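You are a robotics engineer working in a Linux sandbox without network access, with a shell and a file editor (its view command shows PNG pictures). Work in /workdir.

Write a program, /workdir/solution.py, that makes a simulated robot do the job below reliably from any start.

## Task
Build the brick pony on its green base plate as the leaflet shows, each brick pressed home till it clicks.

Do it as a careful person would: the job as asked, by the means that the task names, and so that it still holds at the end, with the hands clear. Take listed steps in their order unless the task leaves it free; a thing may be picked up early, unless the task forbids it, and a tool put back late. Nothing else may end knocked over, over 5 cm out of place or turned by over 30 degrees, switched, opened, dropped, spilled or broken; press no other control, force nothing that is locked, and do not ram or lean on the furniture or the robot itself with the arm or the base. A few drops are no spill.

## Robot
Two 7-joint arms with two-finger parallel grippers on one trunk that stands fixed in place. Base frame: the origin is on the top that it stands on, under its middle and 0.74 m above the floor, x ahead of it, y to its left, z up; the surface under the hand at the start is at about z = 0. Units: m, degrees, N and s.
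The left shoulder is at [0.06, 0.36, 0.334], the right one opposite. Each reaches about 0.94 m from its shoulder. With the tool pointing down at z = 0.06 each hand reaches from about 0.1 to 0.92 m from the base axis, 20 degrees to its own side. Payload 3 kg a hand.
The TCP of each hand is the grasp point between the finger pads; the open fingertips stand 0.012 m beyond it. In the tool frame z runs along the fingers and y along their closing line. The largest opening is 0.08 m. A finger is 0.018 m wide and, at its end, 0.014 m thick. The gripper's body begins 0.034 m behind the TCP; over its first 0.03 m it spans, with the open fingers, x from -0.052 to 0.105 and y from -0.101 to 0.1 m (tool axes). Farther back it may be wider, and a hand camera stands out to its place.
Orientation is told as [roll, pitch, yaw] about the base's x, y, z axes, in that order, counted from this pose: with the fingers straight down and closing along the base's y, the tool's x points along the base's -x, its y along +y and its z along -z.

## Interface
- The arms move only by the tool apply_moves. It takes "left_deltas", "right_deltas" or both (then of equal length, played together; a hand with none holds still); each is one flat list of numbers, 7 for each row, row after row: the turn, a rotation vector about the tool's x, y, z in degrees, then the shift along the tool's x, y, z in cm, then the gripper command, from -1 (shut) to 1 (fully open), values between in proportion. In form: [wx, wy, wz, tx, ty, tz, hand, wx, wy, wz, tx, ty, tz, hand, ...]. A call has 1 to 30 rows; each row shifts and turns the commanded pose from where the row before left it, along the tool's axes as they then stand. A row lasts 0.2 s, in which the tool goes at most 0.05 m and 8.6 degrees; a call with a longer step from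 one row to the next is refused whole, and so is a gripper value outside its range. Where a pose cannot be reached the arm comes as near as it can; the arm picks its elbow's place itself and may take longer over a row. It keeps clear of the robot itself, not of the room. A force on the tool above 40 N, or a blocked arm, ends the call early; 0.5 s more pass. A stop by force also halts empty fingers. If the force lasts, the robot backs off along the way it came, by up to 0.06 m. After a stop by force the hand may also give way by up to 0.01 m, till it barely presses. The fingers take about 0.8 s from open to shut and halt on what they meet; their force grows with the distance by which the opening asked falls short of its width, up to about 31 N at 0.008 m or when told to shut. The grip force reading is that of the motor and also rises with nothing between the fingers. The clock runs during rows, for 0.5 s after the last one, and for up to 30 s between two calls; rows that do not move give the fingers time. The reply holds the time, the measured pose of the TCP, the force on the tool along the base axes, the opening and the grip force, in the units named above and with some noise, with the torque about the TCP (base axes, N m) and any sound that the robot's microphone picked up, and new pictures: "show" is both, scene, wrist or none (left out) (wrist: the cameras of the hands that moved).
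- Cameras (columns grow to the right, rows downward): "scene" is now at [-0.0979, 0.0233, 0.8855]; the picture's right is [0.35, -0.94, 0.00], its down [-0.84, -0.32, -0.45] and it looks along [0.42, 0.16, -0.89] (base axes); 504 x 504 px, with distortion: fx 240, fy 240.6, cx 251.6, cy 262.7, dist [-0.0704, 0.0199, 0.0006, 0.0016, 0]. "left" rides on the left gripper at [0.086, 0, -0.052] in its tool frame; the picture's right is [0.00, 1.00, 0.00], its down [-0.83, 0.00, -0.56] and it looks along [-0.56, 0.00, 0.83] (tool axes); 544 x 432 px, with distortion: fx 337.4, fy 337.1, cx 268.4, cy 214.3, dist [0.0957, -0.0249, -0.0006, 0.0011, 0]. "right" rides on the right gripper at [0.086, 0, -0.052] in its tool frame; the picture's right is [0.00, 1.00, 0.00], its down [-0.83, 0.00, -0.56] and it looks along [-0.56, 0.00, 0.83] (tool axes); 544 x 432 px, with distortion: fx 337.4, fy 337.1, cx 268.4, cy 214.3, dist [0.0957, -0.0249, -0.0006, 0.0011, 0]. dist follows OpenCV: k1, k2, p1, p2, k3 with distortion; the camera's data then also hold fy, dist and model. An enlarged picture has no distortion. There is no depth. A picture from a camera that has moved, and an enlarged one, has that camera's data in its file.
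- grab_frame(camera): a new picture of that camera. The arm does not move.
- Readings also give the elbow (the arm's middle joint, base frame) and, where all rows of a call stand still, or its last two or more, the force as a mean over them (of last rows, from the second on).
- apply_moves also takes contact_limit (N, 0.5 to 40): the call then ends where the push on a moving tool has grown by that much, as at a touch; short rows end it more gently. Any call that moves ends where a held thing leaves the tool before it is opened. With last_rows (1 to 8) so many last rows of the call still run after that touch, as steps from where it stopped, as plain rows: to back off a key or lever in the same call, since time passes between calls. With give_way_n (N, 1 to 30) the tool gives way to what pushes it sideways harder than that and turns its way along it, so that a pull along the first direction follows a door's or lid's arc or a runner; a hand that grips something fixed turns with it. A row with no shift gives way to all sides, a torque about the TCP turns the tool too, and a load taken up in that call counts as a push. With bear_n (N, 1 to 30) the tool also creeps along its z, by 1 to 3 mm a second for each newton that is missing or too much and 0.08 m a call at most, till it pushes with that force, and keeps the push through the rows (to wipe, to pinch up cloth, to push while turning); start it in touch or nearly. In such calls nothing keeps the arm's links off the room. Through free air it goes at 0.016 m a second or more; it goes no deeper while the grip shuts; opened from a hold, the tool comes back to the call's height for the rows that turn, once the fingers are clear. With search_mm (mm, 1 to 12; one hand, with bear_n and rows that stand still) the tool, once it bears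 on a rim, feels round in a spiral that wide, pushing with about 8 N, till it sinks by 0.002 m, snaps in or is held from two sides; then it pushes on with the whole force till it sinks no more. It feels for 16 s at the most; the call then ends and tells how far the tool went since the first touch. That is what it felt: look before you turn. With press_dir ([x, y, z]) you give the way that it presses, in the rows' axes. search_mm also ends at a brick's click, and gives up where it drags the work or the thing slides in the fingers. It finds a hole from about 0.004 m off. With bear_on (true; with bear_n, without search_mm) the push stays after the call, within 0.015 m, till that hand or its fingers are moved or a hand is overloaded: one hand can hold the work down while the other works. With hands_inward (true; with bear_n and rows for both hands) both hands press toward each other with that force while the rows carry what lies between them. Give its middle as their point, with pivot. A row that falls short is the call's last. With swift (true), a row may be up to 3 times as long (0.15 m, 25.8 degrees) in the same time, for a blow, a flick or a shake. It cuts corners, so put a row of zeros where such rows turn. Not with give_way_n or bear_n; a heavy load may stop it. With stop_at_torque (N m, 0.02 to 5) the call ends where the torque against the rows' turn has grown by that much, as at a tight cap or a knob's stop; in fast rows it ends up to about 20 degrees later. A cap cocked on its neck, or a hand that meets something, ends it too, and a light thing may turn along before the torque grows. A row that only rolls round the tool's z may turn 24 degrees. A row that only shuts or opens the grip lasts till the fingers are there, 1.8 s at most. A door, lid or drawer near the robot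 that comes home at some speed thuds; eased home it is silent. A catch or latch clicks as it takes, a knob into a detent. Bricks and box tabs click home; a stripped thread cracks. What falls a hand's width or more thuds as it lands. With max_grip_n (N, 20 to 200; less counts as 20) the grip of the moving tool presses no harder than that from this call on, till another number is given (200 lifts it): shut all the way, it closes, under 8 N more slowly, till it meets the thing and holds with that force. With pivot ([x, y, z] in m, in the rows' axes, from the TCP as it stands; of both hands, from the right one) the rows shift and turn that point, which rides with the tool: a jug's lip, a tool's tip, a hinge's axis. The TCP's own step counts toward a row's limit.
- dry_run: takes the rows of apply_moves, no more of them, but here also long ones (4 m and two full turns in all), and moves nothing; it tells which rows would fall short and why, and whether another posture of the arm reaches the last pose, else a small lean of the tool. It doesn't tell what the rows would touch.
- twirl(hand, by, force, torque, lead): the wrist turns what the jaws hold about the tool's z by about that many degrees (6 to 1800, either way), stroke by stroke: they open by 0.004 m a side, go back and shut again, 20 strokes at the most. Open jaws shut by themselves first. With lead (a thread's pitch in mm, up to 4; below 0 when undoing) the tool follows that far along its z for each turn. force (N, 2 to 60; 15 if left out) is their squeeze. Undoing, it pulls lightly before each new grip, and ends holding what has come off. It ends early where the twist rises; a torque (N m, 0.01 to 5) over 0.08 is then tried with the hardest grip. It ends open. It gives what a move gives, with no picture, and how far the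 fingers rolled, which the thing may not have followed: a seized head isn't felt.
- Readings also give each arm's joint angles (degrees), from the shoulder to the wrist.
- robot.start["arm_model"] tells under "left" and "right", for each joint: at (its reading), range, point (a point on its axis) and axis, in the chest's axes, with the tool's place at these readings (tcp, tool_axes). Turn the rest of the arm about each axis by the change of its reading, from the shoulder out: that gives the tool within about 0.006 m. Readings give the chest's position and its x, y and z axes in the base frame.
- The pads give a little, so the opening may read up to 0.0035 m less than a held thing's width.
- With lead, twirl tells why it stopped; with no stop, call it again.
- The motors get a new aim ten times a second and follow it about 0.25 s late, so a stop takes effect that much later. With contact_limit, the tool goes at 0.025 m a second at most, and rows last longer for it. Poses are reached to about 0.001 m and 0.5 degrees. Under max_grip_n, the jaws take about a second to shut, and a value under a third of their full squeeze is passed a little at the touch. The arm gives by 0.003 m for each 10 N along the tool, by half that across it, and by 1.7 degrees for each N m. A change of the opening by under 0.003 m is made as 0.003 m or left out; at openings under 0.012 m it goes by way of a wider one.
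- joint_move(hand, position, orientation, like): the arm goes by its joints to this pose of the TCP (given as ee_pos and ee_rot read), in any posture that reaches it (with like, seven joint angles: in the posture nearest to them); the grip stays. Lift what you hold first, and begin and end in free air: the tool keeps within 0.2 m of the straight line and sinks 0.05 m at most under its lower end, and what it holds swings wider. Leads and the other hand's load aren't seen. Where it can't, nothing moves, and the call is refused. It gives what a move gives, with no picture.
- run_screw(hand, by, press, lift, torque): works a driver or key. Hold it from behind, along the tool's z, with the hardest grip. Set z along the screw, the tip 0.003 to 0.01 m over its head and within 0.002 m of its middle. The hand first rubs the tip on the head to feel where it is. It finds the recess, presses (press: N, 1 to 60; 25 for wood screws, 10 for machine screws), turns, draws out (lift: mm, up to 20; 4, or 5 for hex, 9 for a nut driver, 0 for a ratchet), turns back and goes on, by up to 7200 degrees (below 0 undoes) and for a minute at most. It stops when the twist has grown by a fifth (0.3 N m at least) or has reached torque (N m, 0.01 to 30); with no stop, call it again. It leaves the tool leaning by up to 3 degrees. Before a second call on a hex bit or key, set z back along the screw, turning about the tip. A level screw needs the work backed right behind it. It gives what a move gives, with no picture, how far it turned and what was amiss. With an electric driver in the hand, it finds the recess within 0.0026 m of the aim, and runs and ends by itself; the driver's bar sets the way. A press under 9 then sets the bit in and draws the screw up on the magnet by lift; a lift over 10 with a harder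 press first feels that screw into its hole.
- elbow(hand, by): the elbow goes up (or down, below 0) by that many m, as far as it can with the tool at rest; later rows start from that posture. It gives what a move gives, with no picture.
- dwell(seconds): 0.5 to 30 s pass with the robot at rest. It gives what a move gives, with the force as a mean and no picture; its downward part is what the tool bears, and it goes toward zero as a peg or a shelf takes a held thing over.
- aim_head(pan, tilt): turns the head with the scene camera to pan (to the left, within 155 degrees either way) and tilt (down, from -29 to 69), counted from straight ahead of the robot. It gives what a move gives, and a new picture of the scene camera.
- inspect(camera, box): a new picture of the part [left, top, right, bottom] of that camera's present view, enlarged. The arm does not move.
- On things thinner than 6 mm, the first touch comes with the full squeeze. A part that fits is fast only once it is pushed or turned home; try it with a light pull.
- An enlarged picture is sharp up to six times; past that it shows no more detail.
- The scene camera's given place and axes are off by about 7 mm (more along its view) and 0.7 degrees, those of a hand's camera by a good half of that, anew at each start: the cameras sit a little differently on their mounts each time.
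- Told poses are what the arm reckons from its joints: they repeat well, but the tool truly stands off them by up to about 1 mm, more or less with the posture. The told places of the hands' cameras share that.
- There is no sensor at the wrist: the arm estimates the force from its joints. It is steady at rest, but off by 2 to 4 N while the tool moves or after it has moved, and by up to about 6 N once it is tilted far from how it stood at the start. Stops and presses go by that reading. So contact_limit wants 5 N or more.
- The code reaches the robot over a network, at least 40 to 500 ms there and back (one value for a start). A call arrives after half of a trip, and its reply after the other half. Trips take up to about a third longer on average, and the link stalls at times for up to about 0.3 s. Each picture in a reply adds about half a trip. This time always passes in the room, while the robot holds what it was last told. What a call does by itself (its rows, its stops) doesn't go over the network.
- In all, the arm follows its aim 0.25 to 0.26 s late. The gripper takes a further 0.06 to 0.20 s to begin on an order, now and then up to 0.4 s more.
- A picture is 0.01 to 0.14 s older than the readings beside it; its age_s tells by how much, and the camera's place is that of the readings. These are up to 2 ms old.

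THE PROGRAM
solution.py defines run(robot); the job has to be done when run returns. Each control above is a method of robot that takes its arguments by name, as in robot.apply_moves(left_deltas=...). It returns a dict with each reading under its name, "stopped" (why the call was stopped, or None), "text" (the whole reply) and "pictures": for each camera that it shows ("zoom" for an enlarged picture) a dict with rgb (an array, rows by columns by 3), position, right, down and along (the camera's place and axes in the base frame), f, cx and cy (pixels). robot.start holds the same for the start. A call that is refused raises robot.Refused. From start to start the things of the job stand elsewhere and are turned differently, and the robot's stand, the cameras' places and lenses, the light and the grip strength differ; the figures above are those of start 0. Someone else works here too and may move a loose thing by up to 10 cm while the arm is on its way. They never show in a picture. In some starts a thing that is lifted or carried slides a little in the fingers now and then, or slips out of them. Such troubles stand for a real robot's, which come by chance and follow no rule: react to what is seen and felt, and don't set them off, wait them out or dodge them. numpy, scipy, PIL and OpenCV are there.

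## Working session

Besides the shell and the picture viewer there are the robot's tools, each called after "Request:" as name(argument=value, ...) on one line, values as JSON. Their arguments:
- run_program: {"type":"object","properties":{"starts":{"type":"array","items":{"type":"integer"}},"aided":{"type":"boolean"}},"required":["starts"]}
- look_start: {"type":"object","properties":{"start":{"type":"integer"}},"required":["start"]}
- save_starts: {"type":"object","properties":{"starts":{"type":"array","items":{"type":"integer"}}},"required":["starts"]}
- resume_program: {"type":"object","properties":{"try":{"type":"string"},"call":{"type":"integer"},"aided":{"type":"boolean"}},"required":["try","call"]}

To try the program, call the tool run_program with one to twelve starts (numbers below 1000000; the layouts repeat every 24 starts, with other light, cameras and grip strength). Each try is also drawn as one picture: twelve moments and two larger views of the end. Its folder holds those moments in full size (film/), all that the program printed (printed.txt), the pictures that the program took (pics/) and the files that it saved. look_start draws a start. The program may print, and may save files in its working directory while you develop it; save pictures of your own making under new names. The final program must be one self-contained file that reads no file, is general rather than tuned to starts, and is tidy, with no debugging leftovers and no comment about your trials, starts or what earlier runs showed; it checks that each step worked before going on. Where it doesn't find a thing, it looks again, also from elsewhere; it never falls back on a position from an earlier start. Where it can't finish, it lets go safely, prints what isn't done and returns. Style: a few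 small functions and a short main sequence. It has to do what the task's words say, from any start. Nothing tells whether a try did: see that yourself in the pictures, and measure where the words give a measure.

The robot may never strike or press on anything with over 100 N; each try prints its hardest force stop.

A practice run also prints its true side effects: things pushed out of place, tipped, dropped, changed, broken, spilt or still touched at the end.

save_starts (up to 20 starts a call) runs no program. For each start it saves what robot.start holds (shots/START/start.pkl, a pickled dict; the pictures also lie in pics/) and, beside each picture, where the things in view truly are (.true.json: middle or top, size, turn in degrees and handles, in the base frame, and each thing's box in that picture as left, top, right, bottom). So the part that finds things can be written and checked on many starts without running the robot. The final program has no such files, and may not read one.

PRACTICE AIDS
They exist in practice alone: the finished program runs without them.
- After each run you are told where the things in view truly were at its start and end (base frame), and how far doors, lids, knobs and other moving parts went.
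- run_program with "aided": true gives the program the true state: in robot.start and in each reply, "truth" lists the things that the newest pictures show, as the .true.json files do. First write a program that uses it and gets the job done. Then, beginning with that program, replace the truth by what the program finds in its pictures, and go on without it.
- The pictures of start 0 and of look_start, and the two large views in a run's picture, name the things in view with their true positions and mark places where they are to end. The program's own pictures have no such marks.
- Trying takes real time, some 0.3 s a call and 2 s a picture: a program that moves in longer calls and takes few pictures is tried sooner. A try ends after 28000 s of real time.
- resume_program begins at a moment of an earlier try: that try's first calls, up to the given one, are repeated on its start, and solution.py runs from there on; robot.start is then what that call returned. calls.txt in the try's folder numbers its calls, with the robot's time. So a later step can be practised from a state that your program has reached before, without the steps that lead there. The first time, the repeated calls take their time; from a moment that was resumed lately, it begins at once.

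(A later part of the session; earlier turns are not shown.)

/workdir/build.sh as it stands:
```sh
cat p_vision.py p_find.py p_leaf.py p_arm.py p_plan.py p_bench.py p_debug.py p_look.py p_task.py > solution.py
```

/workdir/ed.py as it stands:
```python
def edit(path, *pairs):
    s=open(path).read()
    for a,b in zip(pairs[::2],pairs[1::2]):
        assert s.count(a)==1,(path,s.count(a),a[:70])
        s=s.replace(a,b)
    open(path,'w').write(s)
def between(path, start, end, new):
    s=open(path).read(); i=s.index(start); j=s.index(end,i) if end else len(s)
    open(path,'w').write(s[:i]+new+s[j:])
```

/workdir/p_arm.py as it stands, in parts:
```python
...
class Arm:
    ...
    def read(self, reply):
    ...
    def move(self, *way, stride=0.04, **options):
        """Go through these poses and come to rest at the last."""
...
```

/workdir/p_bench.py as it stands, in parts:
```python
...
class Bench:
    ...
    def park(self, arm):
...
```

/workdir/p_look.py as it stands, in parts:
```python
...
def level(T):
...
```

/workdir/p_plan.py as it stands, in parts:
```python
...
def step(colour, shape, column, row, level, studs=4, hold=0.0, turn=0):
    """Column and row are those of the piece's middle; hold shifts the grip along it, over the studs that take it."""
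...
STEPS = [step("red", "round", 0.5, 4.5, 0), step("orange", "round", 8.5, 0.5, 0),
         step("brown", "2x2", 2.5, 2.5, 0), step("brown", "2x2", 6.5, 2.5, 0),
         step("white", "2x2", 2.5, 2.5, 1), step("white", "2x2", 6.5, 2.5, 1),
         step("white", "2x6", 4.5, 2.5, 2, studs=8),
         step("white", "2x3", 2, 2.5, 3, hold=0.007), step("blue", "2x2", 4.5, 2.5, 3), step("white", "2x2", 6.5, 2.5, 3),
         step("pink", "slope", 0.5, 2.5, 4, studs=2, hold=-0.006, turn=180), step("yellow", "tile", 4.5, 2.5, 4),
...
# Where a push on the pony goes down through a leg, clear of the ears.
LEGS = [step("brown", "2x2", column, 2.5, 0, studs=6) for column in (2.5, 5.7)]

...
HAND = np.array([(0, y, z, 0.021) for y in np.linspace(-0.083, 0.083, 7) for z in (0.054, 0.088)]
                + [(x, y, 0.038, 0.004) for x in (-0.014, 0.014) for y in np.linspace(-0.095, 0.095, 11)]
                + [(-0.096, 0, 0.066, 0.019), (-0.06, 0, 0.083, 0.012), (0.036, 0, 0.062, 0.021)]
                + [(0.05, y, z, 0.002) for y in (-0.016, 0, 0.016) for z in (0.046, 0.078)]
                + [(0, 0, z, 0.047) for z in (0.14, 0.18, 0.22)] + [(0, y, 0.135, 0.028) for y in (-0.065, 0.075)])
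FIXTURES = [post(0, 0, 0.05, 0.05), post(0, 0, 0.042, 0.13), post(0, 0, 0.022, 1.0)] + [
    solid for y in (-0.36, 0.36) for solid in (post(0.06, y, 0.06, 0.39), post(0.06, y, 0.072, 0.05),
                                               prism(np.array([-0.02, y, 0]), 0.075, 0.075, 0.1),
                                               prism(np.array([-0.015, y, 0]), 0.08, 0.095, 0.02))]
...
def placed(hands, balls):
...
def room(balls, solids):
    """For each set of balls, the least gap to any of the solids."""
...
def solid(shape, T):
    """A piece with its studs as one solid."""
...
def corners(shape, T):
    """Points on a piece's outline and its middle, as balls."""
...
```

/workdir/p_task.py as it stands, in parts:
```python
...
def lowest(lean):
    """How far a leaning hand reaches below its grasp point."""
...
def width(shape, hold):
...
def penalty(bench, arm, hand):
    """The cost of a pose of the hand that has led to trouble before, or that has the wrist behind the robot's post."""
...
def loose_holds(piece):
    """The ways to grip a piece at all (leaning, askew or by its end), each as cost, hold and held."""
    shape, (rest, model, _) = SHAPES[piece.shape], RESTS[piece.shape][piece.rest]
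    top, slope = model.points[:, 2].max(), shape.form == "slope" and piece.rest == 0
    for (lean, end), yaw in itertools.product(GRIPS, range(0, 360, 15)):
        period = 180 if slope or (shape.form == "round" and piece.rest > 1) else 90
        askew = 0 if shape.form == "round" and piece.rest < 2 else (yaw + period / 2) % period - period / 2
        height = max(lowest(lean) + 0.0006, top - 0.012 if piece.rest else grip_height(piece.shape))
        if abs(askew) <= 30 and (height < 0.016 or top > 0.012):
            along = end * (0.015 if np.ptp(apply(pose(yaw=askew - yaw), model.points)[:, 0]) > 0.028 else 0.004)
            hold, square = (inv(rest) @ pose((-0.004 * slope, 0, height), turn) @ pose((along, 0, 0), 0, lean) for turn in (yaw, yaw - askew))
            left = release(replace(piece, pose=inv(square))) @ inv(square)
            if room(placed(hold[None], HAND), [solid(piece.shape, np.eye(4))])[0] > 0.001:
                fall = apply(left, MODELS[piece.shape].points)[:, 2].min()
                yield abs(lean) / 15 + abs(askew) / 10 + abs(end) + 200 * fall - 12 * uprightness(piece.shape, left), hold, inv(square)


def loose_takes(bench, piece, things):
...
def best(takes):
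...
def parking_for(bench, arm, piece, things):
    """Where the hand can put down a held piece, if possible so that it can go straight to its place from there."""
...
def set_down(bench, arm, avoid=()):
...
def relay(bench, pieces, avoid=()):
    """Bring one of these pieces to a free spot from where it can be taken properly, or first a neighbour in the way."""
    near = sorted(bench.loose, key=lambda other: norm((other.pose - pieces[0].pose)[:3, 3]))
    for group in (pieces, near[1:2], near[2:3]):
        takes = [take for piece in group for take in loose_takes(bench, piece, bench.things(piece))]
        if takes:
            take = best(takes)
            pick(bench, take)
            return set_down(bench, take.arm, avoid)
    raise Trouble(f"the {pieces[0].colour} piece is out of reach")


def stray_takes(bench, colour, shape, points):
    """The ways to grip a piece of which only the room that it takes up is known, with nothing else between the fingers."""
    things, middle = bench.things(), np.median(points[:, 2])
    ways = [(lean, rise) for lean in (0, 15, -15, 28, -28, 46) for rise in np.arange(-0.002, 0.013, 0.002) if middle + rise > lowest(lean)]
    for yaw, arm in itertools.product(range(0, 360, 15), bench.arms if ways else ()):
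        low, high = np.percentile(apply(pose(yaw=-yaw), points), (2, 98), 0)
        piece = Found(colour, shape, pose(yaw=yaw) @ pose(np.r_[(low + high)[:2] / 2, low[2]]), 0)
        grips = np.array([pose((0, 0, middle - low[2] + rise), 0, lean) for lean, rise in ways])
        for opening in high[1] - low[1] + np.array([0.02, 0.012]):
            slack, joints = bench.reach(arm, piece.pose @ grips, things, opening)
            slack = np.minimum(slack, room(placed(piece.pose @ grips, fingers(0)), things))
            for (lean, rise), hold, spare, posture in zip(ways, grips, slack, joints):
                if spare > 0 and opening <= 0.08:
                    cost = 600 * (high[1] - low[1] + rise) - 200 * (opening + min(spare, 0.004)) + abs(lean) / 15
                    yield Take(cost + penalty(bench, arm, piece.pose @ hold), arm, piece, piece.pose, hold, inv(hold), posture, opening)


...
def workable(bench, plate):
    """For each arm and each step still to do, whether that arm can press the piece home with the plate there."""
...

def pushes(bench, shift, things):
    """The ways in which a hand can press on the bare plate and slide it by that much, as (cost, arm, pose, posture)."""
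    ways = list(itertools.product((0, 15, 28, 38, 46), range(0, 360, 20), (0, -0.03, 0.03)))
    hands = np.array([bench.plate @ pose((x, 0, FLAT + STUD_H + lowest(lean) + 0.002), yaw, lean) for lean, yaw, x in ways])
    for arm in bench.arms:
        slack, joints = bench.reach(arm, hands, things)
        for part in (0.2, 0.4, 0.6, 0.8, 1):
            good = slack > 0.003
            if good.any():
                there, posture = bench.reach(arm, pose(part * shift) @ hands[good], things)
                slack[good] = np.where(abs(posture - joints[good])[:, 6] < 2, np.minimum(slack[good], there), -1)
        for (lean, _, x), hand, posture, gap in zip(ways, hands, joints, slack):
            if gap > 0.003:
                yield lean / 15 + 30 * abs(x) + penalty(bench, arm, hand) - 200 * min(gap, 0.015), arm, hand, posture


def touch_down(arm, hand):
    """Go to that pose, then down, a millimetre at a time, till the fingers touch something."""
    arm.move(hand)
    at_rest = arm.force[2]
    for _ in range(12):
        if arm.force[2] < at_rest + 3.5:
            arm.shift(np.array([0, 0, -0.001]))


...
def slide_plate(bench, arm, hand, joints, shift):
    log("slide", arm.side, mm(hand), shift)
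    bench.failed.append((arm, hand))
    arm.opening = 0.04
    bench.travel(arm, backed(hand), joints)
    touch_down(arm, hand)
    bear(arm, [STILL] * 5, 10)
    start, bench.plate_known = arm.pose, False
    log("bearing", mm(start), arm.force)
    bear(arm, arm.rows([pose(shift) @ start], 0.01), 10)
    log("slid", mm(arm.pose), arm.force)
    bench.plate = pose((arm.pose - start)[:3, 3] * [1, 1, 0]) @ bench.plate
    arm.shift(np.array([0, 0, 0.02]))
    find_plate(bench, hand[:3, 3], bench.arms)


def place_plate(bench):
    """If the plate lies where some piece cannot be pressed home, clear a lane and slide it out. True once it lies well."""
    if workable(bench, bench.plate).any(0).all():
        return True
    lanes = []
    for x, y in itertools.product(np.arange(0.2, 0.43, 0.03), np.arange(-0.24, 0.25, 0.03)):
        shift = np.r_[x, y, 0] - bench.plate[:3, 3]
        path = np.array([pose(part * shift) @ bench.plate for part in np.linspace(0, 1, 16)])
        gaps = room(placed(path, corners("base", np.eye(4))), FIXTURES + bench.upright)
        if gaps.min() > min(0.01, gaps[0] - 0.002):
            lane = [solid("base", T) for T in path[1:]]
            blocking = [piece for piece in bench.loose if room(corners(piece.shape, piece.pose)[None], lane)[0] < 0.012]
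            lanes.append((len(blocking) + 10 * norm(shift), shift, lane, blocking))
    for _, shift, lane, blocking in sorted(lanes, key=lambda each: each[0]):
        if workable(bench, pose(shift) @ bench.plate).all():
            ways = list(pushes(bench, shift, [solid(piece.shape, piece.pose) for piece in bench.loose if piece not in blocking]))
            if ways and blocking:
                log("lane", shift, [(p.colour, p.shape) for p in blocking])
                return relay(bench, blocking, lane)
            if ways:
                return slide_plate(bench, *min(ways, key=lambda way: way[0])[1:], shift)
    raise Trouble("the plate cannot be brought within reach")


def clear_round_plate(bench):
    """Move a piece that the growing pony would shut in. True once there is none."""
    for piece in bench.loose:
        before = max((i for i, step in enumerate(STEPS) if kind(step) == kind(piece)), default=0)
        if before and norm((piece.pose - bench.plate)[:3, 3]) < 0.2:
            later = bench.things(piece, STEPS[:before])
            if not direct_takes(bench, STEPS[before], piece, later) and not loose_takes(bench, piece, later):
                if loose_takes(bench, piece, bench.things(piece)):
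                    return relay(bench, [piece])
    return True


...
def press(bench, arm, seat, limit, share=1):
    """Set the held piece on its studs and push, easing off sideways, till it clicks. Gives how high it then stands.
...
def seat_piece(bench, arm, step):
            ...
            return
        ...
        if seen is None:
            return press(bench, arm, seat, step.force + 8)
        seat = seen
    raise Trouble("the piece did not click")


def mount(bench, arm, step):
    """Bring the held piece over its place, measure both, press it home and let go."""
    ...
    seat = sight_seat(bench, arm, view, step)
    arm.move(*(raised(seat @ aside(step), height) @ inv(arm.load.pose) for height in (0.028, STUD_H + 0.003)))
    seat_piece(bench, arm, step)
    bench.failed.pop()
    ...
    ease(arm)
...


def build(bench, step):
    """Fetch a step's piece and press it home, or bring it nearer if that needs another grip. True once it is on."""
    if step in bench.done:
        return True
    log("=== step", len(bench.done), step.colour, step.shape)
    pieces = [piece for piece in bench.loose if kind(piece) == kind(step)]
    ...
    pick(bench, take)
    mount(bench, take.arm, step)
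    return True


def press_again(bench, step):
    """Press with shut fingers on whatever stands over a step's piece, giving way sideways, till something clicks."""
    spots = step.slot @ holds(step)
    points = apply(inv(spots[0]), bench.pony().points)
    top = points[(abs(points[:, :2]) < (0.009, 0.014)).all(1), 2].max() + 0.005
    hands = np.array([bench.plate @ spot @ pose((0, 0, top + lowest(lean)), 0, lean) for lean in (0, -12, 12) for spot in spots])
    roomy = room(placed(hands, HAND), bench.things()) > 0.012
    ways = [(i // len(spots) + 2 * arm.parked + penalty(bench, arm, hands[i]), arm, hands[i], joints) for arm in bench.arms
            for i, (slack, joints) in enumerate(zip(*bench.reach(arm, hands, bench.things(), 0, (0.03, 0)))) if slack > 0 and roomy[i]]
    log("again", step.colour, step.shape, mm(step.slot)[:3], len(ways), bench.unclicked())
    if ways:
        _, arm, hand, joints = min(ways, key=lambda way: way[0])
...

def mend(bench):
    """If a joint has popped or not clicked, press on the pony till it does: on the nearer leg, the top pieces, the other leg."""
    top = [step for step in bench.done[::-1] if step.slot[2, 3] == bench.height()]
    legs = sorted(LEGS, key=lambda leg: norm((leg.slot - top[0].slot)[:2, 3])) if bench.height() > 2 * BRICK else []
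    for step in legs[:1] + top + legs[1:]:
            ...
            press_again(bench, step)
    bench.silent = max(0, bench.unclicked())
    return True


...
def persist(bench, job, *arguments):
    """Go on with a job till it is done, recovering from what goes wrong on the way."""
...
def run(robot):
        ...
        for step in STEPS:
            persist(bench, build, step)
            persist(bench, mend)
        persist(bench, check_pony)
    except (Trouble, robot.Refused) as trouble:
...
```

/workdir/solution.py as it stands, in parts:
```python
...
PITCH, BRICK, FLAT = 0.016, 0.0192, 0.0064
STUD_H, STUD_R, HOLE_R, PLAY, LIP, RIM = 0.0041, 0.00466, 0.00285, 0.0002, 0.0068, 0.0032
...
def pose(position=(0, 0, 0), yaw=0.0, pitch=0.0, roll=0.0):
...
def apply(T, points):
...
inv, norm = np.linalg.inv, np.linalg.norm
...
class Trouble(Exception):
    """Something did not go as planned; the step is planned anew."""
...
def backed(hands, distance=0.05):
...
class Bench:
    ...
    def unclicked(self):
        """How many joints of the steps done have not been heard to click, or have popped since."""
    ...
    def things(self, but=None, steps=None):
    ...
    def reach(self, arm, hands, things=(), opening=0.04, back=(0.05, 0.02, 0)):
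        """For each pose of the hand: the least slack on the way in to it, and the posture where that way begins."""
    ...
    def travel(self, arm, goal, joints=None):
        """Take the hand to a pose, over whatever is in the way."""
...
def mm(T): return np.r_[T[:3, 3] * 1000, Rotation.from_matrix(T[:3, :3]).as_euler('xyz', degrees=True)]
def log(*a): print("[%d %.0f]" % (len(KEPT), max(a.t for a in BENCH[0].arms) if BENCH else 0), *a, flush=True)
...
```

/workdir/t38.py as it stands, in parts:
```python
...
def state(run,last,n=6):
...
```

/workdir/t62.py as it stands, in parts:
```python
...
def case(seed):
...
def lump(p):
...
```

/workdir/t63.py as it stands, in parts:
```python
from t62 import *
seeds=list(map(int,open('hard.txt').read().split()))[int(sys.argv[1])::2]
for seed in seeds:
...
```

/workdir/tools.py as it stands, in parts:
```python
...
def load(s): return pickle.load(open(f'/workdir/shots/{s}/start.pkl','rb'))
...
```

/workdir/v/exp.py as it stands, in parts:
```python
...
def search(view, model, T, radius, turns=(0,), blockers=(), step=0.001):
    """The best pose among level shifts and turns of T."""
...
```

```bash
cd /workdir && export OMP_NUM_THREADS=1 && cat > e31.py <<'E'
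from ed import *
P='p_task.py'
edit(P,
'''        period = 180 if slope or (shape.form == "round" and piece.rest > 1) else 90
''','''        period = 180 if slope else 90
''',
'''    """Bring one of these pieces to a free spot from where it can be taken properly, or first a neighbour in the way."""
''','''    """Bring one of these pieces to a free spot from where it can be taken properly, or first move what is in the way."""
''',
'''            return set_down(bench, take.arm, avoid)
    raise Trouble(f"the {pieces[0].colour} piece is out of reach")
''','''            return set_down(bench, take.arm, avoid)
    if avoid or norm((pieces[0].pose - bench.plate)[:3, 3]) > 0.2:
        raise Trouble(f"the {pieces[0].colour} piece is out of reach")
    move_plate(bench, pieces[:1])
''',
'''    ways = [(lean, rise) for lean in (0, 15, -15, 28, -28, 46) for rise in np.arange(-0.002, 0.013, 0.002) if middle + rise > lowest(lean)]
''','''    ways = [(lean, rise, along) for lean in (0, 15, -15, 28, -28, 38, 46) for along in (0, 0.007, -0.007)
            for rise in (-0.002, 0, 0.002, 0.004, 0.008, 0.012) if middle + rise > lowest(lean) and lean * along >= 0]
''',
'''        grips = np.array([pose((0, 0, middle - low[2] + rise), 0, lean) for lean, rise in ways])
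''','''        grips = np.array([pose((along, 0, middle - low[2] + rise), 0, lean) for lean, rise, along in ways])
''',
'''            for (lean, rise), hold, spare, posture in zip(ways, grips, slack, joints):
''','''            for (lean, rise, along), hold, spare, posture in zip(ways, grips, slack, joints):
''',
'''600 * (high[1] - low[1] + rise) - 200''','''600 * (high[1] - low[1] + rise + abs(along)) - 200''',
'''    arm.opening = 0.04
    bench.travel(arm, backed(hand), joints)
''','''    arm.opening = 0
    bench.travel(arm, backed(hand), joints)
''',
'''            return press(bench, arm, seat, step.force + 8)
        seat = seen
''','''            return press(bench, arm, seat, step.force + 8)
        if bench.unclicked() > bench.silent:
            raise Trouble("a joint has popped")
        seat = seen
''',
'''for height in (0.028, STUD_H + 0.003)))
''','''for height in (0.028, STUD_H + 0.003)), contact_limit=10)
''',
'''    if step in bench.done:
        return True
    log("=== step"''','''    mend(bench)
    if step in bench.done:
        return True
    log("=== step"''',
'''    mount(bench, take.arm, step)
    return True
''','''    mount(bench, take.arm, step)
''',
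'''    bench.silent = max(0, bench.unclicked())
    return True
''','''    bench.silent = max(0, bench.unclicked())
''',
'''            persist(bench, build, step)
            persist(bench, mend)
''','''            persist(bench, build, step)
''',
'''True once it is on."""''','''True once it is on and all is tight."""''',
)
between(P,'def pushes(','def touch_down(','''def pushes(bench):
    """The ways in which shut fingers can press on the bare plate, each as (cost, arm, pose)."""
    spots = ((0, 0), (-0.03, 0), (0.03, 0), (0, -0.04), (0, 0.04), (-0.072, -0.032), (0.072, 0.032))
    ways = list(itertools.product((0, 15, 28, 38, 46), range(0, 360, 15), spots))
    hands = np.array([bench.plate @ pose((*spot, FLAT + STUD_H + lowest(lean) + 0.002), yaw, lean) for lean, yaw, spot in ways])
    pony = bench.things()[len(bench.loose) + 1:]
    return [(lean / 15 + 30 * norm(spot) + penalty(bench, arm, hand) - 400 * min(slack, 0.01), arm, hand) for arm in bench.arms
            for (lean, _, spot), hand, slack in zip(ways, hands, bench.reach(arm, hands, pony, 0)[0]) if slack > 0.003]


def slides(bench, ways, shift, things):
    """Of these pushes, those that can go on sideways by that much, each with its posture."""
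    for arm in {way[1] for way in ways}:
        some = [way for way in ways if way[1] is arm]
        hands = np.array([way[2] for way in some])
        slack, joints = bench.reach(arm, hands, things, 0)
        for part in (0.2, 0.4, 0.6, 0.8, 1):
            good = slack > 0.003
            if good.any():
                there, posture = bench.reach(arm, pose(part * shift) @ hands[good], things, 0)
                slack[good] = np.where(abs(posture - joints[good])[:, 6] < 2, np.minimum(slack[good], there), -1)
        yield from ((cost - 200 * min(gap, 0.015), arm, hand, posture) for (cost, _, hand), posture, gap in zip(some, joints, slack) if gap > 0.003)


''')
between(P,'def place_plate(','def clear_round_plate(','''def lanes(bench, shut_in):
    """The lanes along which the plate can go to an open place, well away from these pieces: shift, room taken, pieces in it."""
    for x, y in itertools.product(np.arange(0.2, 0.43, 0.03), np.arange(-0.24, 0.25, 0.03)):
        shift = np.r_[x, y, 0] - bench.plate[:3, 3]
        path = np.array([pose(part * shift) @ bench.plate for part in np.linspace(0, 1, 16)])
        gaps = room(placed(path, corners("base", np.eye(4))), FIXTURES + bench.upright + [solid(p.shape, p.pose) for p in shut_in])
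        if gaps.min() > min(0.01, gaps[0] - 0.002) and all(norm((piece.pose - path[-1])[:3, 3]) > 0.21 for piece in shut_in):
            lane = [solid("base", T) for T in path[1:]]
            yield shift, lane, [p for p in bench.loose if p not in shut_in and room(corners(p.shape, p.pose)[None], lane)[0] < 0.012]


def move_plate(bench, shut_in=()):
    """Clear a lane, and once it is clear, slide the plate along it to where both arms can work on it."""
    ways = pushes(bench)
    for shift, lane, blocking in sorted(lanes(bench, shut_in), key=lambda each: len(each[2]) + 10 * norm(each[0])):
        if workable(bench, pose(shift) @ bench.plate).all():
            some = list(slides(bench, ways, shift, [solid(piece.shape, piece.pose) for piece in bench.loose if piece not in blocking]))
            if some and blocking:
                log("lane", shift, [(p.colour, p.shape) for p in blocking])
                return relay(bench, blocking, lane)
            if some:
                return slide_plate(bench, *min(some, key=lambda way: way[0])[1:], shift)
    raise Trouble("the plate cannot be moved to a better place")


def place_plate(bench):
    """Move the plate if it lies where some piece cannot be pressed home. True once it lies well."""
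    return workable(bench, bench.plate).any(0).all() or move_plate(bench)


''')
between(P,'def press_again(','    log("again"','''def press_again(bench, step):
    """Press with shut fingers on whatever stands over a step's piece, giving way sideways, till something clicks."""
    spot, turns = step.slot @ pose((step.hold, 0, 0)), list(itertools.product(range(0, 360, 30), (0, -12, 12, -24, 24, 38)))
    points = apply(inv(spot), bench.pony().points)
    top = points[(abs(points[:, :2]) < (0.007, 0.014)).all(1), 2].max() + 0.005
    hands = np.array([bench.plate @ spot @ pose((0, 0, top + lowest(lean)), yaw, lean) for yaw, lean in turns])
    spare = room(placed(hands, HAND), bench.things())
    costs = [abs(lean) / 12 + (yaw % 180 > 0) for yaw, lean in turns] - 300 * np.minimum(spare, 0.016)
    ways = [(costs[i] + 2 * arm.parked + penalty(bench, arm, hands[i]), arm, hands[i], joints) for arm in bench.arms
            for i, (slack, joints) in enumerate(zip(*bench.reach(arm, hands, bench.things(), 0, (0.03, 0)))) if slack > 0 and spare[i] > 0.008]
''')
edit('p_plan.py','for column in (2.5, 5.7)]','for column in (3, 5.7)]')
E
python e31.py && sh build.sh && cat > t61.py <<'E'
from t38 import *
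from solution import *
b,views=state('034_start51',114)
pts=pickle.load(open('pts51.pkl','rb')); t=time.time()
takes=sorted(stray_takes(b,'white','2x3',pts),key=lambda k:k.cost); print(len(takes),time.time()-t)
for k in takes[:5]: print(k.cost,k.arm.side,mm(k.pose@k.hold),k.opening)
E
python t61.py
```

```text
160 24.660325288772583
22.644549443204305 right [419.25 -70.4   27.    -0.    15.    90.  ] 0.077
22.966635135749726 right [420.16 -69.88  27.     0.    28.    75.  ] 0.07526582316083995
22.96663513574973 left [420.16 -69.88  27.     0.    28.    75.  ] 0.07526582316083995
23.660305871413676 right [419.25 -70.4   27.     0.    28.    90.  ] 0.077
23.66030587141374 left [419.25 -70.4   27.     0.    28.    90.  ] 0.077
```

```bash
cd /workdir && export OMP_NUM_THREADS=1 && python - <<'E'
from ed import *
edit('p_task.py','''    for arm in {way[1] for way in ways}:
        some = [way for way in ways if way[1] is arm]
        hands = np.array([way[2] for way in some])
''','''    for arm, some in itertools.groupby(ways, key=lambda way: way[1]):
        costs, _, hands = map(np.array, zip(*some))
''','''for (cost, _, hand), posture, gap in zip(some, joints, slack) if gap > 0.003)''','''for cost, hand, posture, gap in zip(costs, hands, joints, slack) if gap > 0.003)''')
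E
sh build.sh; cat > t65.py <<'E'
from t62 import *
msg=[]
def pick(b,take):
    arm=take.arm; b.failed.append((arm,take.pose@take.hold)); arm.opening=take.opening
    b.travel(arm,S.backed(take.pose@take.hold),take.joints); b.failed.pop(); msg.append('pick '+take.piece.shape)
    arm.load=S.replace(take.piece,pose=take.held); b.loose.remove(take.piece); arm.opening=S.width(take.piece.shape,S.inv(take.held)); arm.gap=arm.opening
def set_down(b,arm,avoid=()):
    p=arm.load; H,j=S.parking_for(b,arm,p,b.things(steps=S.STEPS)+list(avoid)); b.travel(arm,S.backed(H),j); b.loose.append(S.replace(p,pose=S.level(H@p.pose),rest=0)); arm.load=None
def slide(b,arm,hand,j,shift):
    arm.opening=arm.gap=0; b.failed.append((arm,hand))
    b.travel(arm,S.backed(hand),j); msg.append('slide %s %s at %s'%(arm.side,shift.round(2)[:2],S.mm(inv(b.plate)@hand).round()[[0,1,4,5]])); b.plate=S.pose(shift)@b.plate; arm.move(S.pose(shift)@S.backed(hand))
S.pick,S.set_down,S.slide_plate=pick,set_down,slide
seeds=list(map(int,open('hard.txt').read().split()))[int(sys.argv[1])::2]
for seed in seeds:
    s,n,b,p,on=case(seed); msg.clear(); t=time.time()
    if on: print(seed,'ON',next(stray_takes(b,p.colour,p.shape,lump(p)),None) is not None,flush=True); continue
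    for arm in b.arms: b.park(arm)
    b.loose.append(p)
    try:
        for _ in range(6):
            if p in b.loose: relay(b,[p])
    except Trouble as e: msg.append('FAIL '+str(e))
    print(seed,'step',n,p.shape,msg,'%.0fs'%(time.time()-t),flush=True)
E
(timeout 570 python t65.py 0 > a.txt &  timeout 570 python t65.py 1 > b.txt; wait); sort -n a.txt b.txt
```

```text
1 step 10 slope ['pick 2x2', 'pick slope', 'pick slope', 'pick 2x3', 'pick 2x3', 'pick 2x3'] 27s
24 step 6 2x6 ['pick 2x2', 'pick plate', 'pick 2x2', 'pick slope', 'pick tile', 'pick tile'] 39s
28 step 17 plate ['pick peg', 'pick peg', 'pick peg', 'pick peg', 'pick peg', 'pick peg'] 26s
37 step 14 1x2 ['pick plate', 'pick plate', 'pick plate', 'pick plate', 'pick plate', 'pick plate'] 28s
51 step 18 peg ['pick peg', 'pick peg', 'pick peg', 'pick peg', 'pick peg', 'pick peg'] 32s
58 step 11 tile ['pick plate', 'pick slope', 'pick 2x2', 'pick peg', 'pick slope', 'pick slope'] 30s
59 step 14 1x2 ['pick plate', 'pick plate', 'pick plate', 'pick plate', 'pick plate', 'pick plate'] 23s
60 step 6 2x6 ['pick 2x2', 'pick slope', 'pick slope', 'pick plate', 'pick tile', 'pick 2x3'] 32s
79 step 18 peg ['pick 2x2', 'pick 2x2', 'pick 2x2', 'pick 2x2', 'pick 2x2', 'pick 2x2'] 27s
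82 step 19 peg ['pick peg', 'pick peg', 'pick peg', 'pick peg', 'pick peg', 'pick peg'] 30s
85 step 0 round ['pick round'] 5s
87 step 11 tile ['pick plate', 'pick slope', 'pick plate', 'pick plate', 'pick plate', 'pick plate'] 26s
93 ON False
104 ON False
106 step 19 peg ['pick peg', 'pick peg', 'pick peg', 'pick peg', 'pick peg', 'pick peg'] 30s
110 ON True
112 step 2 2x2 ['pick 2x2', 'pick slope', 'pick 2x2', 'pick slope', 'pick 2x2', 'pick 2x6'] 36s
125 ON True
149 step 1 round ['pick round'] 5s
153 step 18 peg ['pick peg', 'pick peg', 'pick peg', 'pick peg', 'pick peg', 'pick peg'] 29s
188 step 1 round ['pick round'] 5s
194 step 17 plate ['pick peg', 'pick peg', 'pick peg', 'pick peg', 'pick peg', 'pick peg'] 31s
200 step 4 2x2 ['pick tile', 'pick 2x2'] 9s
216 step 18 peg ['pick peg', 'pick peg', 'pick peg', 'pick peg', 'pick peg', 'pick peg'] 30s
248 step 18 peg ['pick peg', 'pick peg', 'pick peg', 'pick peg', 'pick peg', 'pick peg'] 24s
249 step 18 peg ['pick peg', 'pick peg', 'pick peg', 'pick peg', 'pick peg', 'pick peg'] 33s
252 step 11 tile ['pick 2x2', 'pick 2x2', 'pick 2x2', 'pick 2x2', 'pick 2x2', 'pick 2x2'] 26s
253 step 5 2x2 ['pick tile', 'pick plate', 'pick tile', 'pick tile', 'pick tile', 'pick tile'] 23s
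275 ON False
279 step 1 round ['pick round'] 5s
283 ON False
287 step 17 plate ['pick peg', 'pick peg', 'pick peg', 'pick peg', 'pick peg', 'pick peg'] 26s
```

```bash
cd /workdir && export OMP_NUM_THREADS=1 && python - <<'E'
from ed import *
between('p_task.py','def relay(','def stray_takes(','''def relay(bench, pieces, avoid=()):
    """Bring one of these pieces to a free spot from where it can be taken properly. If a neighbour or the plate is in the way, move that."""
    near = sorted(bench.loose, key=lambda other: norm((other.pose - pieces[0].pose)[:3, 3]))
    for group in (pieces, near[1:2], near[2:3]):
        takes = [take for piece in group for take in loose_takes(bench, piece, bench.things(piece))]
        if takes:
            take = best(takes)
            pick(bench, take)
            return set_down(bench, take.arm, avoid)
        if not loose_takes(bench, pieces[0], bench.things()[len(bench.loose):]):
            break
    if avoid or norm((pieces[0].pose - bench.plate)[:3, 3]) > 0.2:
        raise Trouble(f"the {pieces[0].colour} piece is out of reach")
    move_plate(bench, pieces[:1])


''')
E
sh build.sh; (timeout 570 python t65.py 0 > a.txt &  timeout 570 python t65.py 1 > b.txt; wait); sort -n a.txt b.txt
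```

```text
1 step 10 slope ['slide left [ 0.07 -0.1 ] at [  0. -40.  28. -90.]', 'pick slope'] 13s
24 step 6 2x6 ['FAIL the white piece is out of reach'] 4s
28 step 17 plate ['FAIL the plate cannot be moved to a better place'] 14s
37 step 14 1x2 ['FAIL the plate cannot be moved to a better place'] 13s
51 step 18 peg ['FAIL the plate cannot be moved to a better place'] 13s
58 step 11 tile ['slide left [-0.01  0.14] at [  0. -40.  28. -90.]', 'pick tile'] 16s
59 step 14 1x2 ['slide left [-0.06  0.16] at [-0. 40. 28. 75.]', 'pick 1x2'] 15s
60 step 6 2x6 ['pick 2x3', 'slide left [0.05 0.07] at [  0.   0.   0. 180.]', 'pick 2x6'] 31s
79 step 18 peg ['FAIL the white piece is out of reach'] 4s
82 step 19 peg ['slide right [0.13 0.01] at [ -72.  -32.   38. -120.]', 'pick peg'] 16s
85 step 0 round ['pick round'] 4s
87 step 11 tile ['slide right [-0.03  0.13] at [ -0. -40.  28. -90.]', 'pick tile'] 15s
93 ON False
104 ON False
106 step 19 peg ['slide left [-0.12  0.  ] at [ -72.  -32.   28. -105.]', 'pick peg'] 17s
110 ON True
112 step 2 2x2 ['FAIL the brown piece is out of reach'] 3s
125 ON True
149 step 1 round ['pick round'] 6s
153 step 18 peg ['FAIL the plate cannot be moved to a better place'] 11s
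188 step 1 round ['pick round'] 5s
194 step 17 plate ['slide left [-0.02 -0.12] at [-72. -32.  38. -90.]', 'pick plate'] 14s
200 step 4 2x2 ['pick tile', 'pick 2x2'] 12s
216 step 18 peg ['slide right [-0.15  0.01] at [-72. -32.  38. -90.]', 'pick peg'] 15s
248 step 18 peg ['FAIL the plate cannot be moved to a better place'] 19s
249 step 18 peg ['FAIL the white piece is out of reach'] 3s
252 step 11 tile ['pick slope', 'slide left [ 0.09 -0.23] at [  0. -40.  15. -90.]', 'pick tile'] 29s
253 step 5 2x2 ['pick 2x6', 'pick tile', 'slide left [-0.03  0.16] at [ -0.   0.   0. 180.]', 'pick 2x2'] 56s
275 ON False
279 step 1 round ['pick round'] 5s
283 ON False
287 step 17 plate ['slide left [-0.08 -0.06] at [-72. -32.  38. -90.]', 'pick plate'] 13s
```

```bash
cd /workdir && export OMP_NUM_THREADS=1 && cat > t66.py <<'E'
from t62 import *
for seed in (37,51,153):
    s,n,b,p,on=case(seed); b.loose.append(p)
    ways=pushes(b); L=list(lanes(b,[p])); W=[l for l in L if workable(b,pose(l[0])@b.plate).all()]; W1=[l for l in L if workable(b,pose(l[0])@b.plate).any(0).all()]
    print(seed,mm(b.plate),len(ways),len(L),len(W),len(W1),[len(list(slides(b,ways,l[0],[solid(q.shape,q.pose) for q in b.loose if q not in l[2]]))) for l in W1[:30]])
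E
python t66.py
```

```text
37 [ 406.99 -103.15   -0.      0.      0.    176.04] 10 24 0 7 [4, 4, 4, 4, 4, 4, 5]
51 [ 304.09 -117.24    0.     -0.     -0.      0.08] 0 49 27 43 [0, 0, 0, 0, 0, 0, 0, 0, 0, 0, 0, 0, 0, 0, 0, 0, 0, 0, 0, 0, 0, 0, 0, 0, 0, 0, 0, 0, 0, 0]
153 [ 319.58 -114.01    0.     -0.      0.     97.57] 32 25 0 10 [23, 24, 24, 22, 22, 23, 23, 25, 28, 4]
```

```bash
cd /workdir && export OMP_NUM_THREADS=1 && python - <<'E'
from ed import *
edit('p_task.py','''        if workable(bench, pose(shift) @ bench.plate).all():
''','''        if workable(bench, pose(shift) @ bench.plate).all(1).sum() >= (1 if shut_in else 2):
''','''slide the plate along it to where both arms can work on it."""''','''slide the plate along it to where the arms can work on it."""')
E
cat > x3.py <<'E'
def experiment(bench):
    press_again(bench, LEGS[0])
    if bench.unclicked(): press_again(bench, STEPS[16])
    if bench.unclicked(): press_again(bench, replace(STEPS[19], force=14))
    if bench.unclicked(): press_again(bench, STEPS[10])
    for arm in bench.arms:
        if not arm.parked: bench.park(arm)
    print("done", len(bench.done), bench.unclicked(), "." * 200)
E
python resume.py 034_start55 116 20 1 x3.py; tail -12 runs/034_start55/calls.txt
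```

```text
765 1439.0 s apply_moves
766 1440.0 s apply_moves
767 1441.0 s apply_moves
768 1442.5 s apply_moves
769 1443.7 s apply_moves
770 1443.9 s dry_run
771 1448.7 s apply_moves
772 1448.8 s grab_frame
773 1454.1 s dry_run
774 1461.5 s apply_moves
775 1465.1 s apply_moves
776 1466.4 s elbow  File "<stdin>", line 4
    ''','''slide the plate along it to where both arms can work on it."""''','''slide the plate along it to where the arms can work on it."""')
                                                                             ^
SyntaxError: unterminated triple-quoted string literal (detected at line 4)
```

Request:
resume_program(try="034_start55", call=769)

```text
start 55: the program crashed; ended at 1481 s after 21 calls; force stops 1, the hardest at 50 N; side effects: none; picture: runs/035_start55/film.png
truly, at the start (base frame, m): green base plate middle [0.331, -0.252, 0.005], turned -96.0 degrees; orange round brick middle [0.436, 0.125, 0.012], turned -107.0 degrees; red round brick middle [0.094, -0.008, 0.012], turned -12.0 degrees; brown two-by-two brick middle [0.151, 0.154, 0.012], turned 57.0 degrees; brown two-by-two brick middle [0.321, 0.185, 0.012], turned -8.0 degrees; white two-by-two brick middle [0.043, -0.218, 0.012], turned 162.0 degrees; white two-by-six brick middle [0.197, -0.275, 0.012], turned 179.0 degrees; white two-by-three brick middle [0.218, 0.305, 0.012], turned 136.0 degrees; blue two-by-two brick middle [0.174, -0.364, 0.012], turned -93.0 degrees; white two-by-two brick middle [0.384, 0.081, 0.012], turned -175.0 degrees; pink two-by-two sloped brick middle [0.15, -0.091, 0.012], turned -5.0 degrees; yellow two-by-two building tile middle [0.189, -0.209, 0.003], turned 106.0 degrees; white two-by-two brick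 middle [0.374, 0.019, 0.012], turned 123.0 degrees; white two-by-three brick middle [0.216, -0.132, 0.012], turned -1.0 degrees; pink two-by-two sloped brick middle [0.419, -0.103, 0.012], turned -22.0 degrees; white one-by-two brick middle [0.282, 0.082, 0.012], turned 78.0 degrees
truly, at the end (base frame, m): green base plate middle [0.383, -0.126, 0.005], turned -97.0 degrees; orange round brick middle [0.423, -0.067, 0.018], turned -97.0 degrees; red round brick middle [0.343, -0.186, 0.018], turned 173.0 degrees; white two-by-six brick middle [0.383, -0.126, 0.057], turned -97.0 degrees; yellow two-by-two building tile middle [0.383, -0.126, 0.087], turned 83.0 degrees; white two-by-three brick middle [0.378, -0.166, 0.076], turned 83.0 degrees; pink two-by-two sloped brick middle [0.375, -0.19, 0.095], turned -97.0 degrees; leaflet middle [0.598, -0.271, 0.133], turned -81.0 degrees
[0 1445] again brown 2x2 [-24.    0.    6.4] 10 1
[0 1466] borne [ 2.86 -0.19 -4.23  0.41 -0.2  -0.02] [ 2.03  0.51 11.51] 1
[0 1469] borne [ 2.76 -0.11 -4.27  0.31 -0.4  -0.02] [ 2.89  0.52 17.94] 1
[0 1472] borne [ 2.72 -0.11 -4.18  0.03 -1.    0.16] [ 2.2   0.43 23.7 ] 1
[0 1474] again white slope [ 64.    0.  121.6] 2 1
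[0 1480] short [ -0.66  -2.02 -16.33  -0.32   0.7    0.12] [-4.9  2.5 32. ] [ 31.  16.  24. 122. -18.  53. -30.]
[0 1481] told ['heard: pop', 'stopped in row 2 (left hand): the force on the tool passed its limit at 50 N (the readings are from after the stop); the commanded pose is now the measured one']
[0 1481] short [  0.06  -1.35 -14.54  -0.24   1.     0.22] [ 0.9  1.2 -3.1] [ 31.  16.  24. 122. -18.  53. -31.]
Traceback (most recent call last):
  File "solution.py", line 1752, in run
    experiment(bench)
    ~~~~~~~~~~^^^^^^^
  File "solution.py", line 1755, in experiment
    if bench.unclicked(): press_again(bench, STEPS[16])
                          ~~~~~~~~~~~^^^^^^^^^^^^^^^^^^
  File "solution.py", line 1648, in press_again
    touch_down(arm, hand)
    ~~~~~~~~~~^^^^^^^^^^^
  File "solution.py", line 1399, in touch_down
    arm.move(hand)
    ~~~~~~~~^^^^^^
  File "solution.py", line 587, in move
    raise Trouble(f"the {self.side} hand did not get to its place: {stopped}")
<run_path>.Trouble: the left hand did not get to its place: stopped in row 2 (left hand): the force on the tool passed its limit at 50 N (the readings are from after the stop); the commanded pose is now the measured one
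```

```bash
cd /workdir && for d in 034_start55 026_start41; do awk '/=== step 6 /{f=1} /=== step 8 /{f=0} f' runs/$d/printed.txt | grep "push\|click" | cut -c1-110; echo; done; python - <<'E'
import glob,re
for d in sorted(glob.glob('runs/03[34]_*')):
    st=None; mx={}; cur=0
    for l in open(d+'/printed.txt'):
        m=re.search(r'=== step (\d+)',l)
        if m: st=int(m[1])
        if ' miss ' in l: cur=0
        if 'push' in l:
            v=[float(x) for x in re.findall(r'-?\d+\.?\d*',l.split('push')[1])]
            if v[2]<3.4: cur=max(cur,v[-1])
        if 'heard: click' in l and st not in mx: mx[st]=cur
    print(d[5:],' '.join('%4.1f'%mx.get(i,0) for i in range(20)))
E
```

```text
[47 583]   push [-0.78 -0.58  3.28 -0.18  0.13  0.15] [0.1 0.6 4.3]
[47 585]   push [-1.14 -0.93  3.18 -0.18  0.13  0.15] [-0.3  1.3  7.4]
[47 586]   push [-1.14 -0.93  2.98 -0.18  0.13  0.15] [-1.4  1.5 11.6]
[47 587]   push [-1.22 -1.04  2.78 -0.18  0.13  0.15] [-2.5  3.2 16.2]
[47 588]   push [-1.07 -1.01  2.98 -0.48  0.23  0.25] [ 2.   1.3 19. ]
[47 590]   push [-1.22 -0.82  0.78 -0.48  0.33  0.25] [ 2.2  1.6 18.1]
[47 591] told ['heard: click']
[47 591]   push [-0.9  -0.95  0.28 -0.38  0.33  0.15] [-0.7  0.5 22.7]
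[51 620]   push [ 0.07 -0.43  3.29 -0.18 -0.15  0.06] [0.  0.3 3.7]
[51 622]   push [-0.18 -0.58  3.21 -0.28  0.05  0.06] [-0.7 -0.6  6.6]
[51 623]   push [-0.24 -0.69  2.8  -0.28 -0.05  0.06] [-1.8  1.4 10.6]
[51 624]   push [-0.32 -0.8   1.4  -0.28 -0.05  0.06] [-1.7  1.6 10.9]
[51 625] told ['heard: click']
[51 625]   push [-0.59 -1.3  -0.19 -0.18  0.05  0.06] [-1.   1.1 11.7]

[57 674]   push [ 0.44 -0.21  3.58 -0.05 -0.2   0.1 ] [ 0.2 -2.3  1.6]
[57 675]   push [ 0.59 -0.29  3.38 -0.05 -0.3   0.2 ] [-1.6 -3.1  8.5]
[57 676]   push [ 0.67 -0.37  3.18 -0.05 -0.2   0.2 ] [-3.1 -4.7 14.3]
[57 677]   push [ 0.97 -0.2   2.88 -0.25 -0.3   0.2 ] [-2.3 -5.5 19.6]
[57 678]   push [ 0.79 -0.23  1.18 -0.25 -0.3   0.2 ] [-2.1 -4.4 19.9]
[57 679] told ['heard: click']
[57 679]   push [ 0.6  -0.26 -0.22 -0.25 -0.3   0.1 ] [-2.6 -5.1 23.1]
[61 704]   push [-1.02 -1.07  3.96  0.11 -0.14 -0.28] [-0.6 -1.   2.3]
[61 705]   push [-0.77 -1.34  3.96  0.11 -0.14 -0.28] [-2.4 -1.3  8.8]
[61 706]   push [-0.32 -1.69  4.26  0.11 -0.14 -0.18] [-4.5 -2.9 15.4]
[61 707]   push [-0.27 -1.78  4.15  0.11 -0.24 -0.28] [-1.4 -0.4 15.3]
[61 708]   push [-0.26 -1.89  4.15  0.11 -0.24 -0.18] [-1.4  0.2 17.6]
[62 716]   push [ 0.08 -0.21  2.28  0.04  0.38  0.13] [ 0.1 -1.1  1.6]
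[62 717]   push [ 0.12 -0.21  2.27  0.04  0.28  0.13] [-1.3 -1.5  6.2]
[62 718]   push [-0.01 -0.03  1.07  0.04  0.28  0.13] [-1.6 -1.8  8.3]
[62 719] told ['heard: click']
[62 719]   push [ 0.   -0.51 -0.34  0.14  0.18  0.13] [-1.7 -1.8 10.9]

033_start40  9.0 10.2 10.4  7.3 10.8  9.7 20.1 11.0 10.5 10.8  5.7 11.8 12.0 10.7  6.3  4.3  4.5 10.0  4.8  2.5
033_start43  9.3 10.9 10.0  8.6 10.4 10.1 20.0  9.8  9.6 10.6  5.7 11.4 10.2  7.6  4.8  4.1  4.7  9.3  2.1  4.2
033_start46  8.8 10.4 10.1  8.8 10.8  8.1 19.5 11.0 10.0 11.5 18.4  9.6 12.3  9.6  4.4  3.4  6.1 10.0  6.2  3.7
033_start47 10.9  0.0  0.0  0.0  0.0  0.0  0.0  0.0  0.0  0.0  0.0  0.0  0.0  0.0  0.0  0.0  0.0  0.0  0.0  0.0
033_start57  9.9 10.1 10.0  9.9  9.5 12.0 19.1 10.5  9.8 11.7  3.8 11.8 10.3  8.5  5.9  4.2  4.5 10.2  1.4  3.3
033_start61  8.6 11.7  9.0  8.2  9.3 11.9 21.1  9.4  8.9 10.6  4.6  0.0  9.9  9.2  5.1  3.8  4.9 10.9  3.0  4.5
033_start62 10.7 10.4  9.3 13.5 10.4 12.3 19.4 10.4 10.0 11.0  3.9 16.3 14.6  9.2  4.2  5.4  2.7  9.9  4.8  4.3
033_start68  7.9 12.8  9.8 10.1  9.7 10.7 19.6 10.7  9.3  9.9  5.0  9.9  9.3  9.8  5.1  4.5  4.9 11.4  3.6  3.7
034_start47  9.8 10.0  9.1 10.3 13.8  7.5 20.6  7.8  9.4  9.3  4.4 11.1  9.3 12.3  4.5  4.6  4.0  9.8  3.8  2.7
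034_start49 10.5 10.7 10.6  9.7  7.2 10.6 18.0 10.0 10.3  8.3  4.2 12.7 11.4  8.6  6.2  4.9  0.0  0.0  0.0  0.0
034_start50 11.1  9.5 10.9 10.2 10.2 10.4 20.8 10.4  8.7  7.9  5.3  9.8 10.1 10.5  4.5  7.0  4.0  9.7  5.8  3.6
034_start51 10.0 12.0  9.9 10.1 11.9  9.6 21.8 11.4 10.3 11.0  5.6 10.7 11.1  0.0  0.0  0.0  0.0  0.0  0.0  0.0
034_start52  8.0 12.2 10.7 11.0 10.1 11.0 20.5 11.9 10.8  9.4  4.8 11.3  7.4  7.8  4.1  4.8  6.5 11.9  4.1  3.1
034_start53  9.9 10.6 15.0 11.2  8.9 10.7 18.1 10.3  8.0 10.0  5.1  9.6 10.9 10.7  6.3  5.8  4.7 12.3  3.5  3.7
034_start54  8.9 11.8 11.6 11.1 10.3  8.1 19.4  8.5 11.4 11.0  4.8 12.3  9.0 10.6  3.4  6.1  4.1 10.0  3.6  0.0
034_start55  7.9  9.8 11.6 11.7 12.8 10.5 19.0 10.9  8.9 10.5  5.4 11.7  8.2  7.8  7.0  4.8  4.3 14.2  5.1  5.7
```

```bash
cd /workdir && export OMP_NUM_THREADS=1 && python - <<'E'
from ed import *
edit('p_task.py','''        if workable(bench, pose(shift) @ bench.plate).all():
''','''        if workable(bench, pose(shift) @ bench.plate).all(1).sum() >= (1 if shut_in else 2):
''','to where both arms can work on it.','to where the arms can work on it.',
'''    arm.move(hand)
    at_rest = arm.force[2]
''','''    arm.move(hand, contact_limit=8)
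    at_rest = arm.force[2]
''',
'''    ways = [(costs[i] + 2 * arm.parked + penalty(bench, arm, hands[i]), arm, hands[i], joints) for arm in bench.arms
''','''    ways = [(costs[i] + 2 * arm.parked + penalty(bench, arm, hands[i]) - 1000 * min(slack, 0.004), arm, hands[i], joints) for arm in bench.arms
''')
E
cat > x2.py <<'E'
def experiment(bench):
    for step in STEPS[len(bench.done):]:
        persist(bench, build, step)
    persist(bench, check_pony)
    for arm in bench.arms:
        if not arm.parked: bench.park(arm)
    print("done", len(bench.done), bench.unclicked(), "." * 1200)
E
python resume.py 034_start49 109 16 1 x2.py; grep " 12[67][0-9]\.[0-9] s" runs/034_start49/calls.txt
```

```text
655 1263.4 s apply_moves
656 1263.7 s grab_frame
657 1264.2 s dry_run
658 1268.7 s apply_moves
659 1269.0 s grab_frame
660 1274.2 s inspect
661 1276.7 s dry_run
```

Request:
resume_program(try="034_start49", call=659)

```text
start 49: the program ran to its end; ended at 1488 s after 114 calls; force stops 0; side effects: none; picture: runs/036_start49/film.png
truly, at the start (base frame, m): green base plate middle [0.304, 0.082, 0.005], turned 78.0 degrees; red round brick middle [0.427, -0.011, 0.012], turned -46.0 degrees; brown two-by-two brick middle [0.115, 0.131, 0.012], turned 125.0 degrees; brown two-by-two brick middle [0.367, 0.257, 0.012], turned 109.0 degrees; white two-by-two brick middle [0.226, -0.065, 0.012], turned -22.0 degrees; white two-by-two brick middle [0.392, -0.07, 0.012], turned -147.0 degrees; white two-by-six brick middle [0.188, -0.213, 0.012], turned 134.0 degrees; white two-by-three brick middle [0.177, 0.222, 0.012], turned -5.0 degrees; blue two-by-two brick middle [0.316, -0.091, 0.012], turned 92.0 degrees; white two-by-two brick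 middle [0.488, 0.474, 0.012], turned -16.0 degrees; pink two-by-two sloped brick middle [0.173, 0.292, 0.012], turned -25.0 degrees; yellow two-by-two building tile middle [0.422, -0.29, 0.003], turned 141.0 degrees; white two-by-two brick middle [0.284, 0.375, 0.012], turned -35.0 degrees; white two-by-three brick middle [0.497, 0.381, 0.012], turned -157.0 degrees; pink two-by-two sloped brick middle [0.404, 0.34, 0.012], turned 64.0 degrees; white one-by-two brick middle [0.236, 0.268, 0.012], turned 167.0 degrees
truly, at the end (base frame, m): green base plate middle [0.301, 0.077, 0.005], turned 75.0 degrees; orange round brick middle [0.349, 0.131, 0.018], turned -15.0 degrees; red round brick middle [0.254, 0.023, 0.018], turned -15.0 degrees; white two-by-six brick middle [0.301, 0.077, 0.057], turned -105.0 degrees; white two-by-three brick middle [0.311, 0.116, 0.114], turned 75.0 degrees; pink two-by-two sloped brick middle [0.305, 0.092, 0.133], turned -105.0 degrees; yellow two-by-two building tile middle [0.301, 0.077, 0.086], turned -105.0 degrees; white two-by-three brick middle [0.291, 0.038, 0.076], turned -105.0 degrees; pink two-by-two sloped brick middle [0.285, 0.015, 0.095], turned -105.0 degrees; white two-by-two sloped brick middle [0.317, 0.139, 0.134], turned 75.0 degrees; pink two-by-two building plate middle [0.309, 0.108, 0.146], turned 75.0 degrees; white round brick middle [0.303, 0.118, 0.159], turned 165.0 degrees; white round brick middle [0.319, 0.114, 0.159], turned 155.0 degrees
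]
[9 1419] elbow 0.077 [-16.6 -56.4 -44.5] [-57.7 -38.8 -14.8] [-75.19 -37.35  -0.  ] [ 0.08  0.29 -0.1 ] 1.9
[10 1429] piece [-0.36 -0.35  0.    0.   -0.   -2.79] 0.76
[10 1429] colours {'white': 0.24}
[10 1435] grip 0.0145 [ 0.15  0.03 -0.6  -0.2  -0.1  -0.13] [ 2.16 -1.02  1.41]
[11 1444] swung? [ 0.55 -0.05 -0.12 -0.    0.66  0.01] 0.64 0.63
[11 1444] held [ 0.19 -0.08  0.11 -0.02  0.06  0.  ] 0.63
[11 1444] plate [ 1.76  0.44 -0.03 -0.05  0.08  0.07] 0.77 near [ 0.06 -0.03  0.03] 0.77
[12 1450] plate [-0.51  0.01 -0.   -0.07  0.12  0.01] 0.78 near [ 0.13 -0.   -0.  ] 0.77
[12 1454]   miss 2 [ 0.11 -0.33 -0.43] 0.00 [ 0.12 -0.28] [ 1.  -1.   0.3]
[12 1456]   push [-0.06  0.4   4.23  0.12 -0.38 -0.12] [0.1 1.2 3.2]
[12 1457]   push [-0.08 -0.04  3.13  0.02 -0.28 -0.12] [0.8 1.2 2.4]
[12 1458]   push [-0.07  0.47  2.03  0.02 -0.38 -0.12] [1.5 1.4 3.8]
[12 1459]   push [-0.17  0.47  1.23  0.12 -0.38 -0.12] [-0.3  0.2  4.1]
[12 1460] told ['heard: click']
[12 1460]   push [-0.    0.52  0.33  0.12 -0.28 -0.12] [-0.5  0.2  4.4]
[12 1461] seen 0 [ 0.5 -0.9  4.8]
[13 1469] plate seen [301.39  77.07   0.13  -0.16  -0.06  75.28] 0.7669266529661395 0.43624924928263653
[13 1488] elbow 0.016 [-44.5 -41.8 -25.2] [-62.  -38.3 -11.1] [-75.19 -37.33  -0.  ] [ 0.03  0.63 -0.1 ] 1.4
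done 20 0 ................................................................................................................................................................................................................................................................................................................................................................................................................................................................................................................................................................................................................................................................................................................................................................................................................................................................................................................................................................................................................................................................................................................................................................................................................................................
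```

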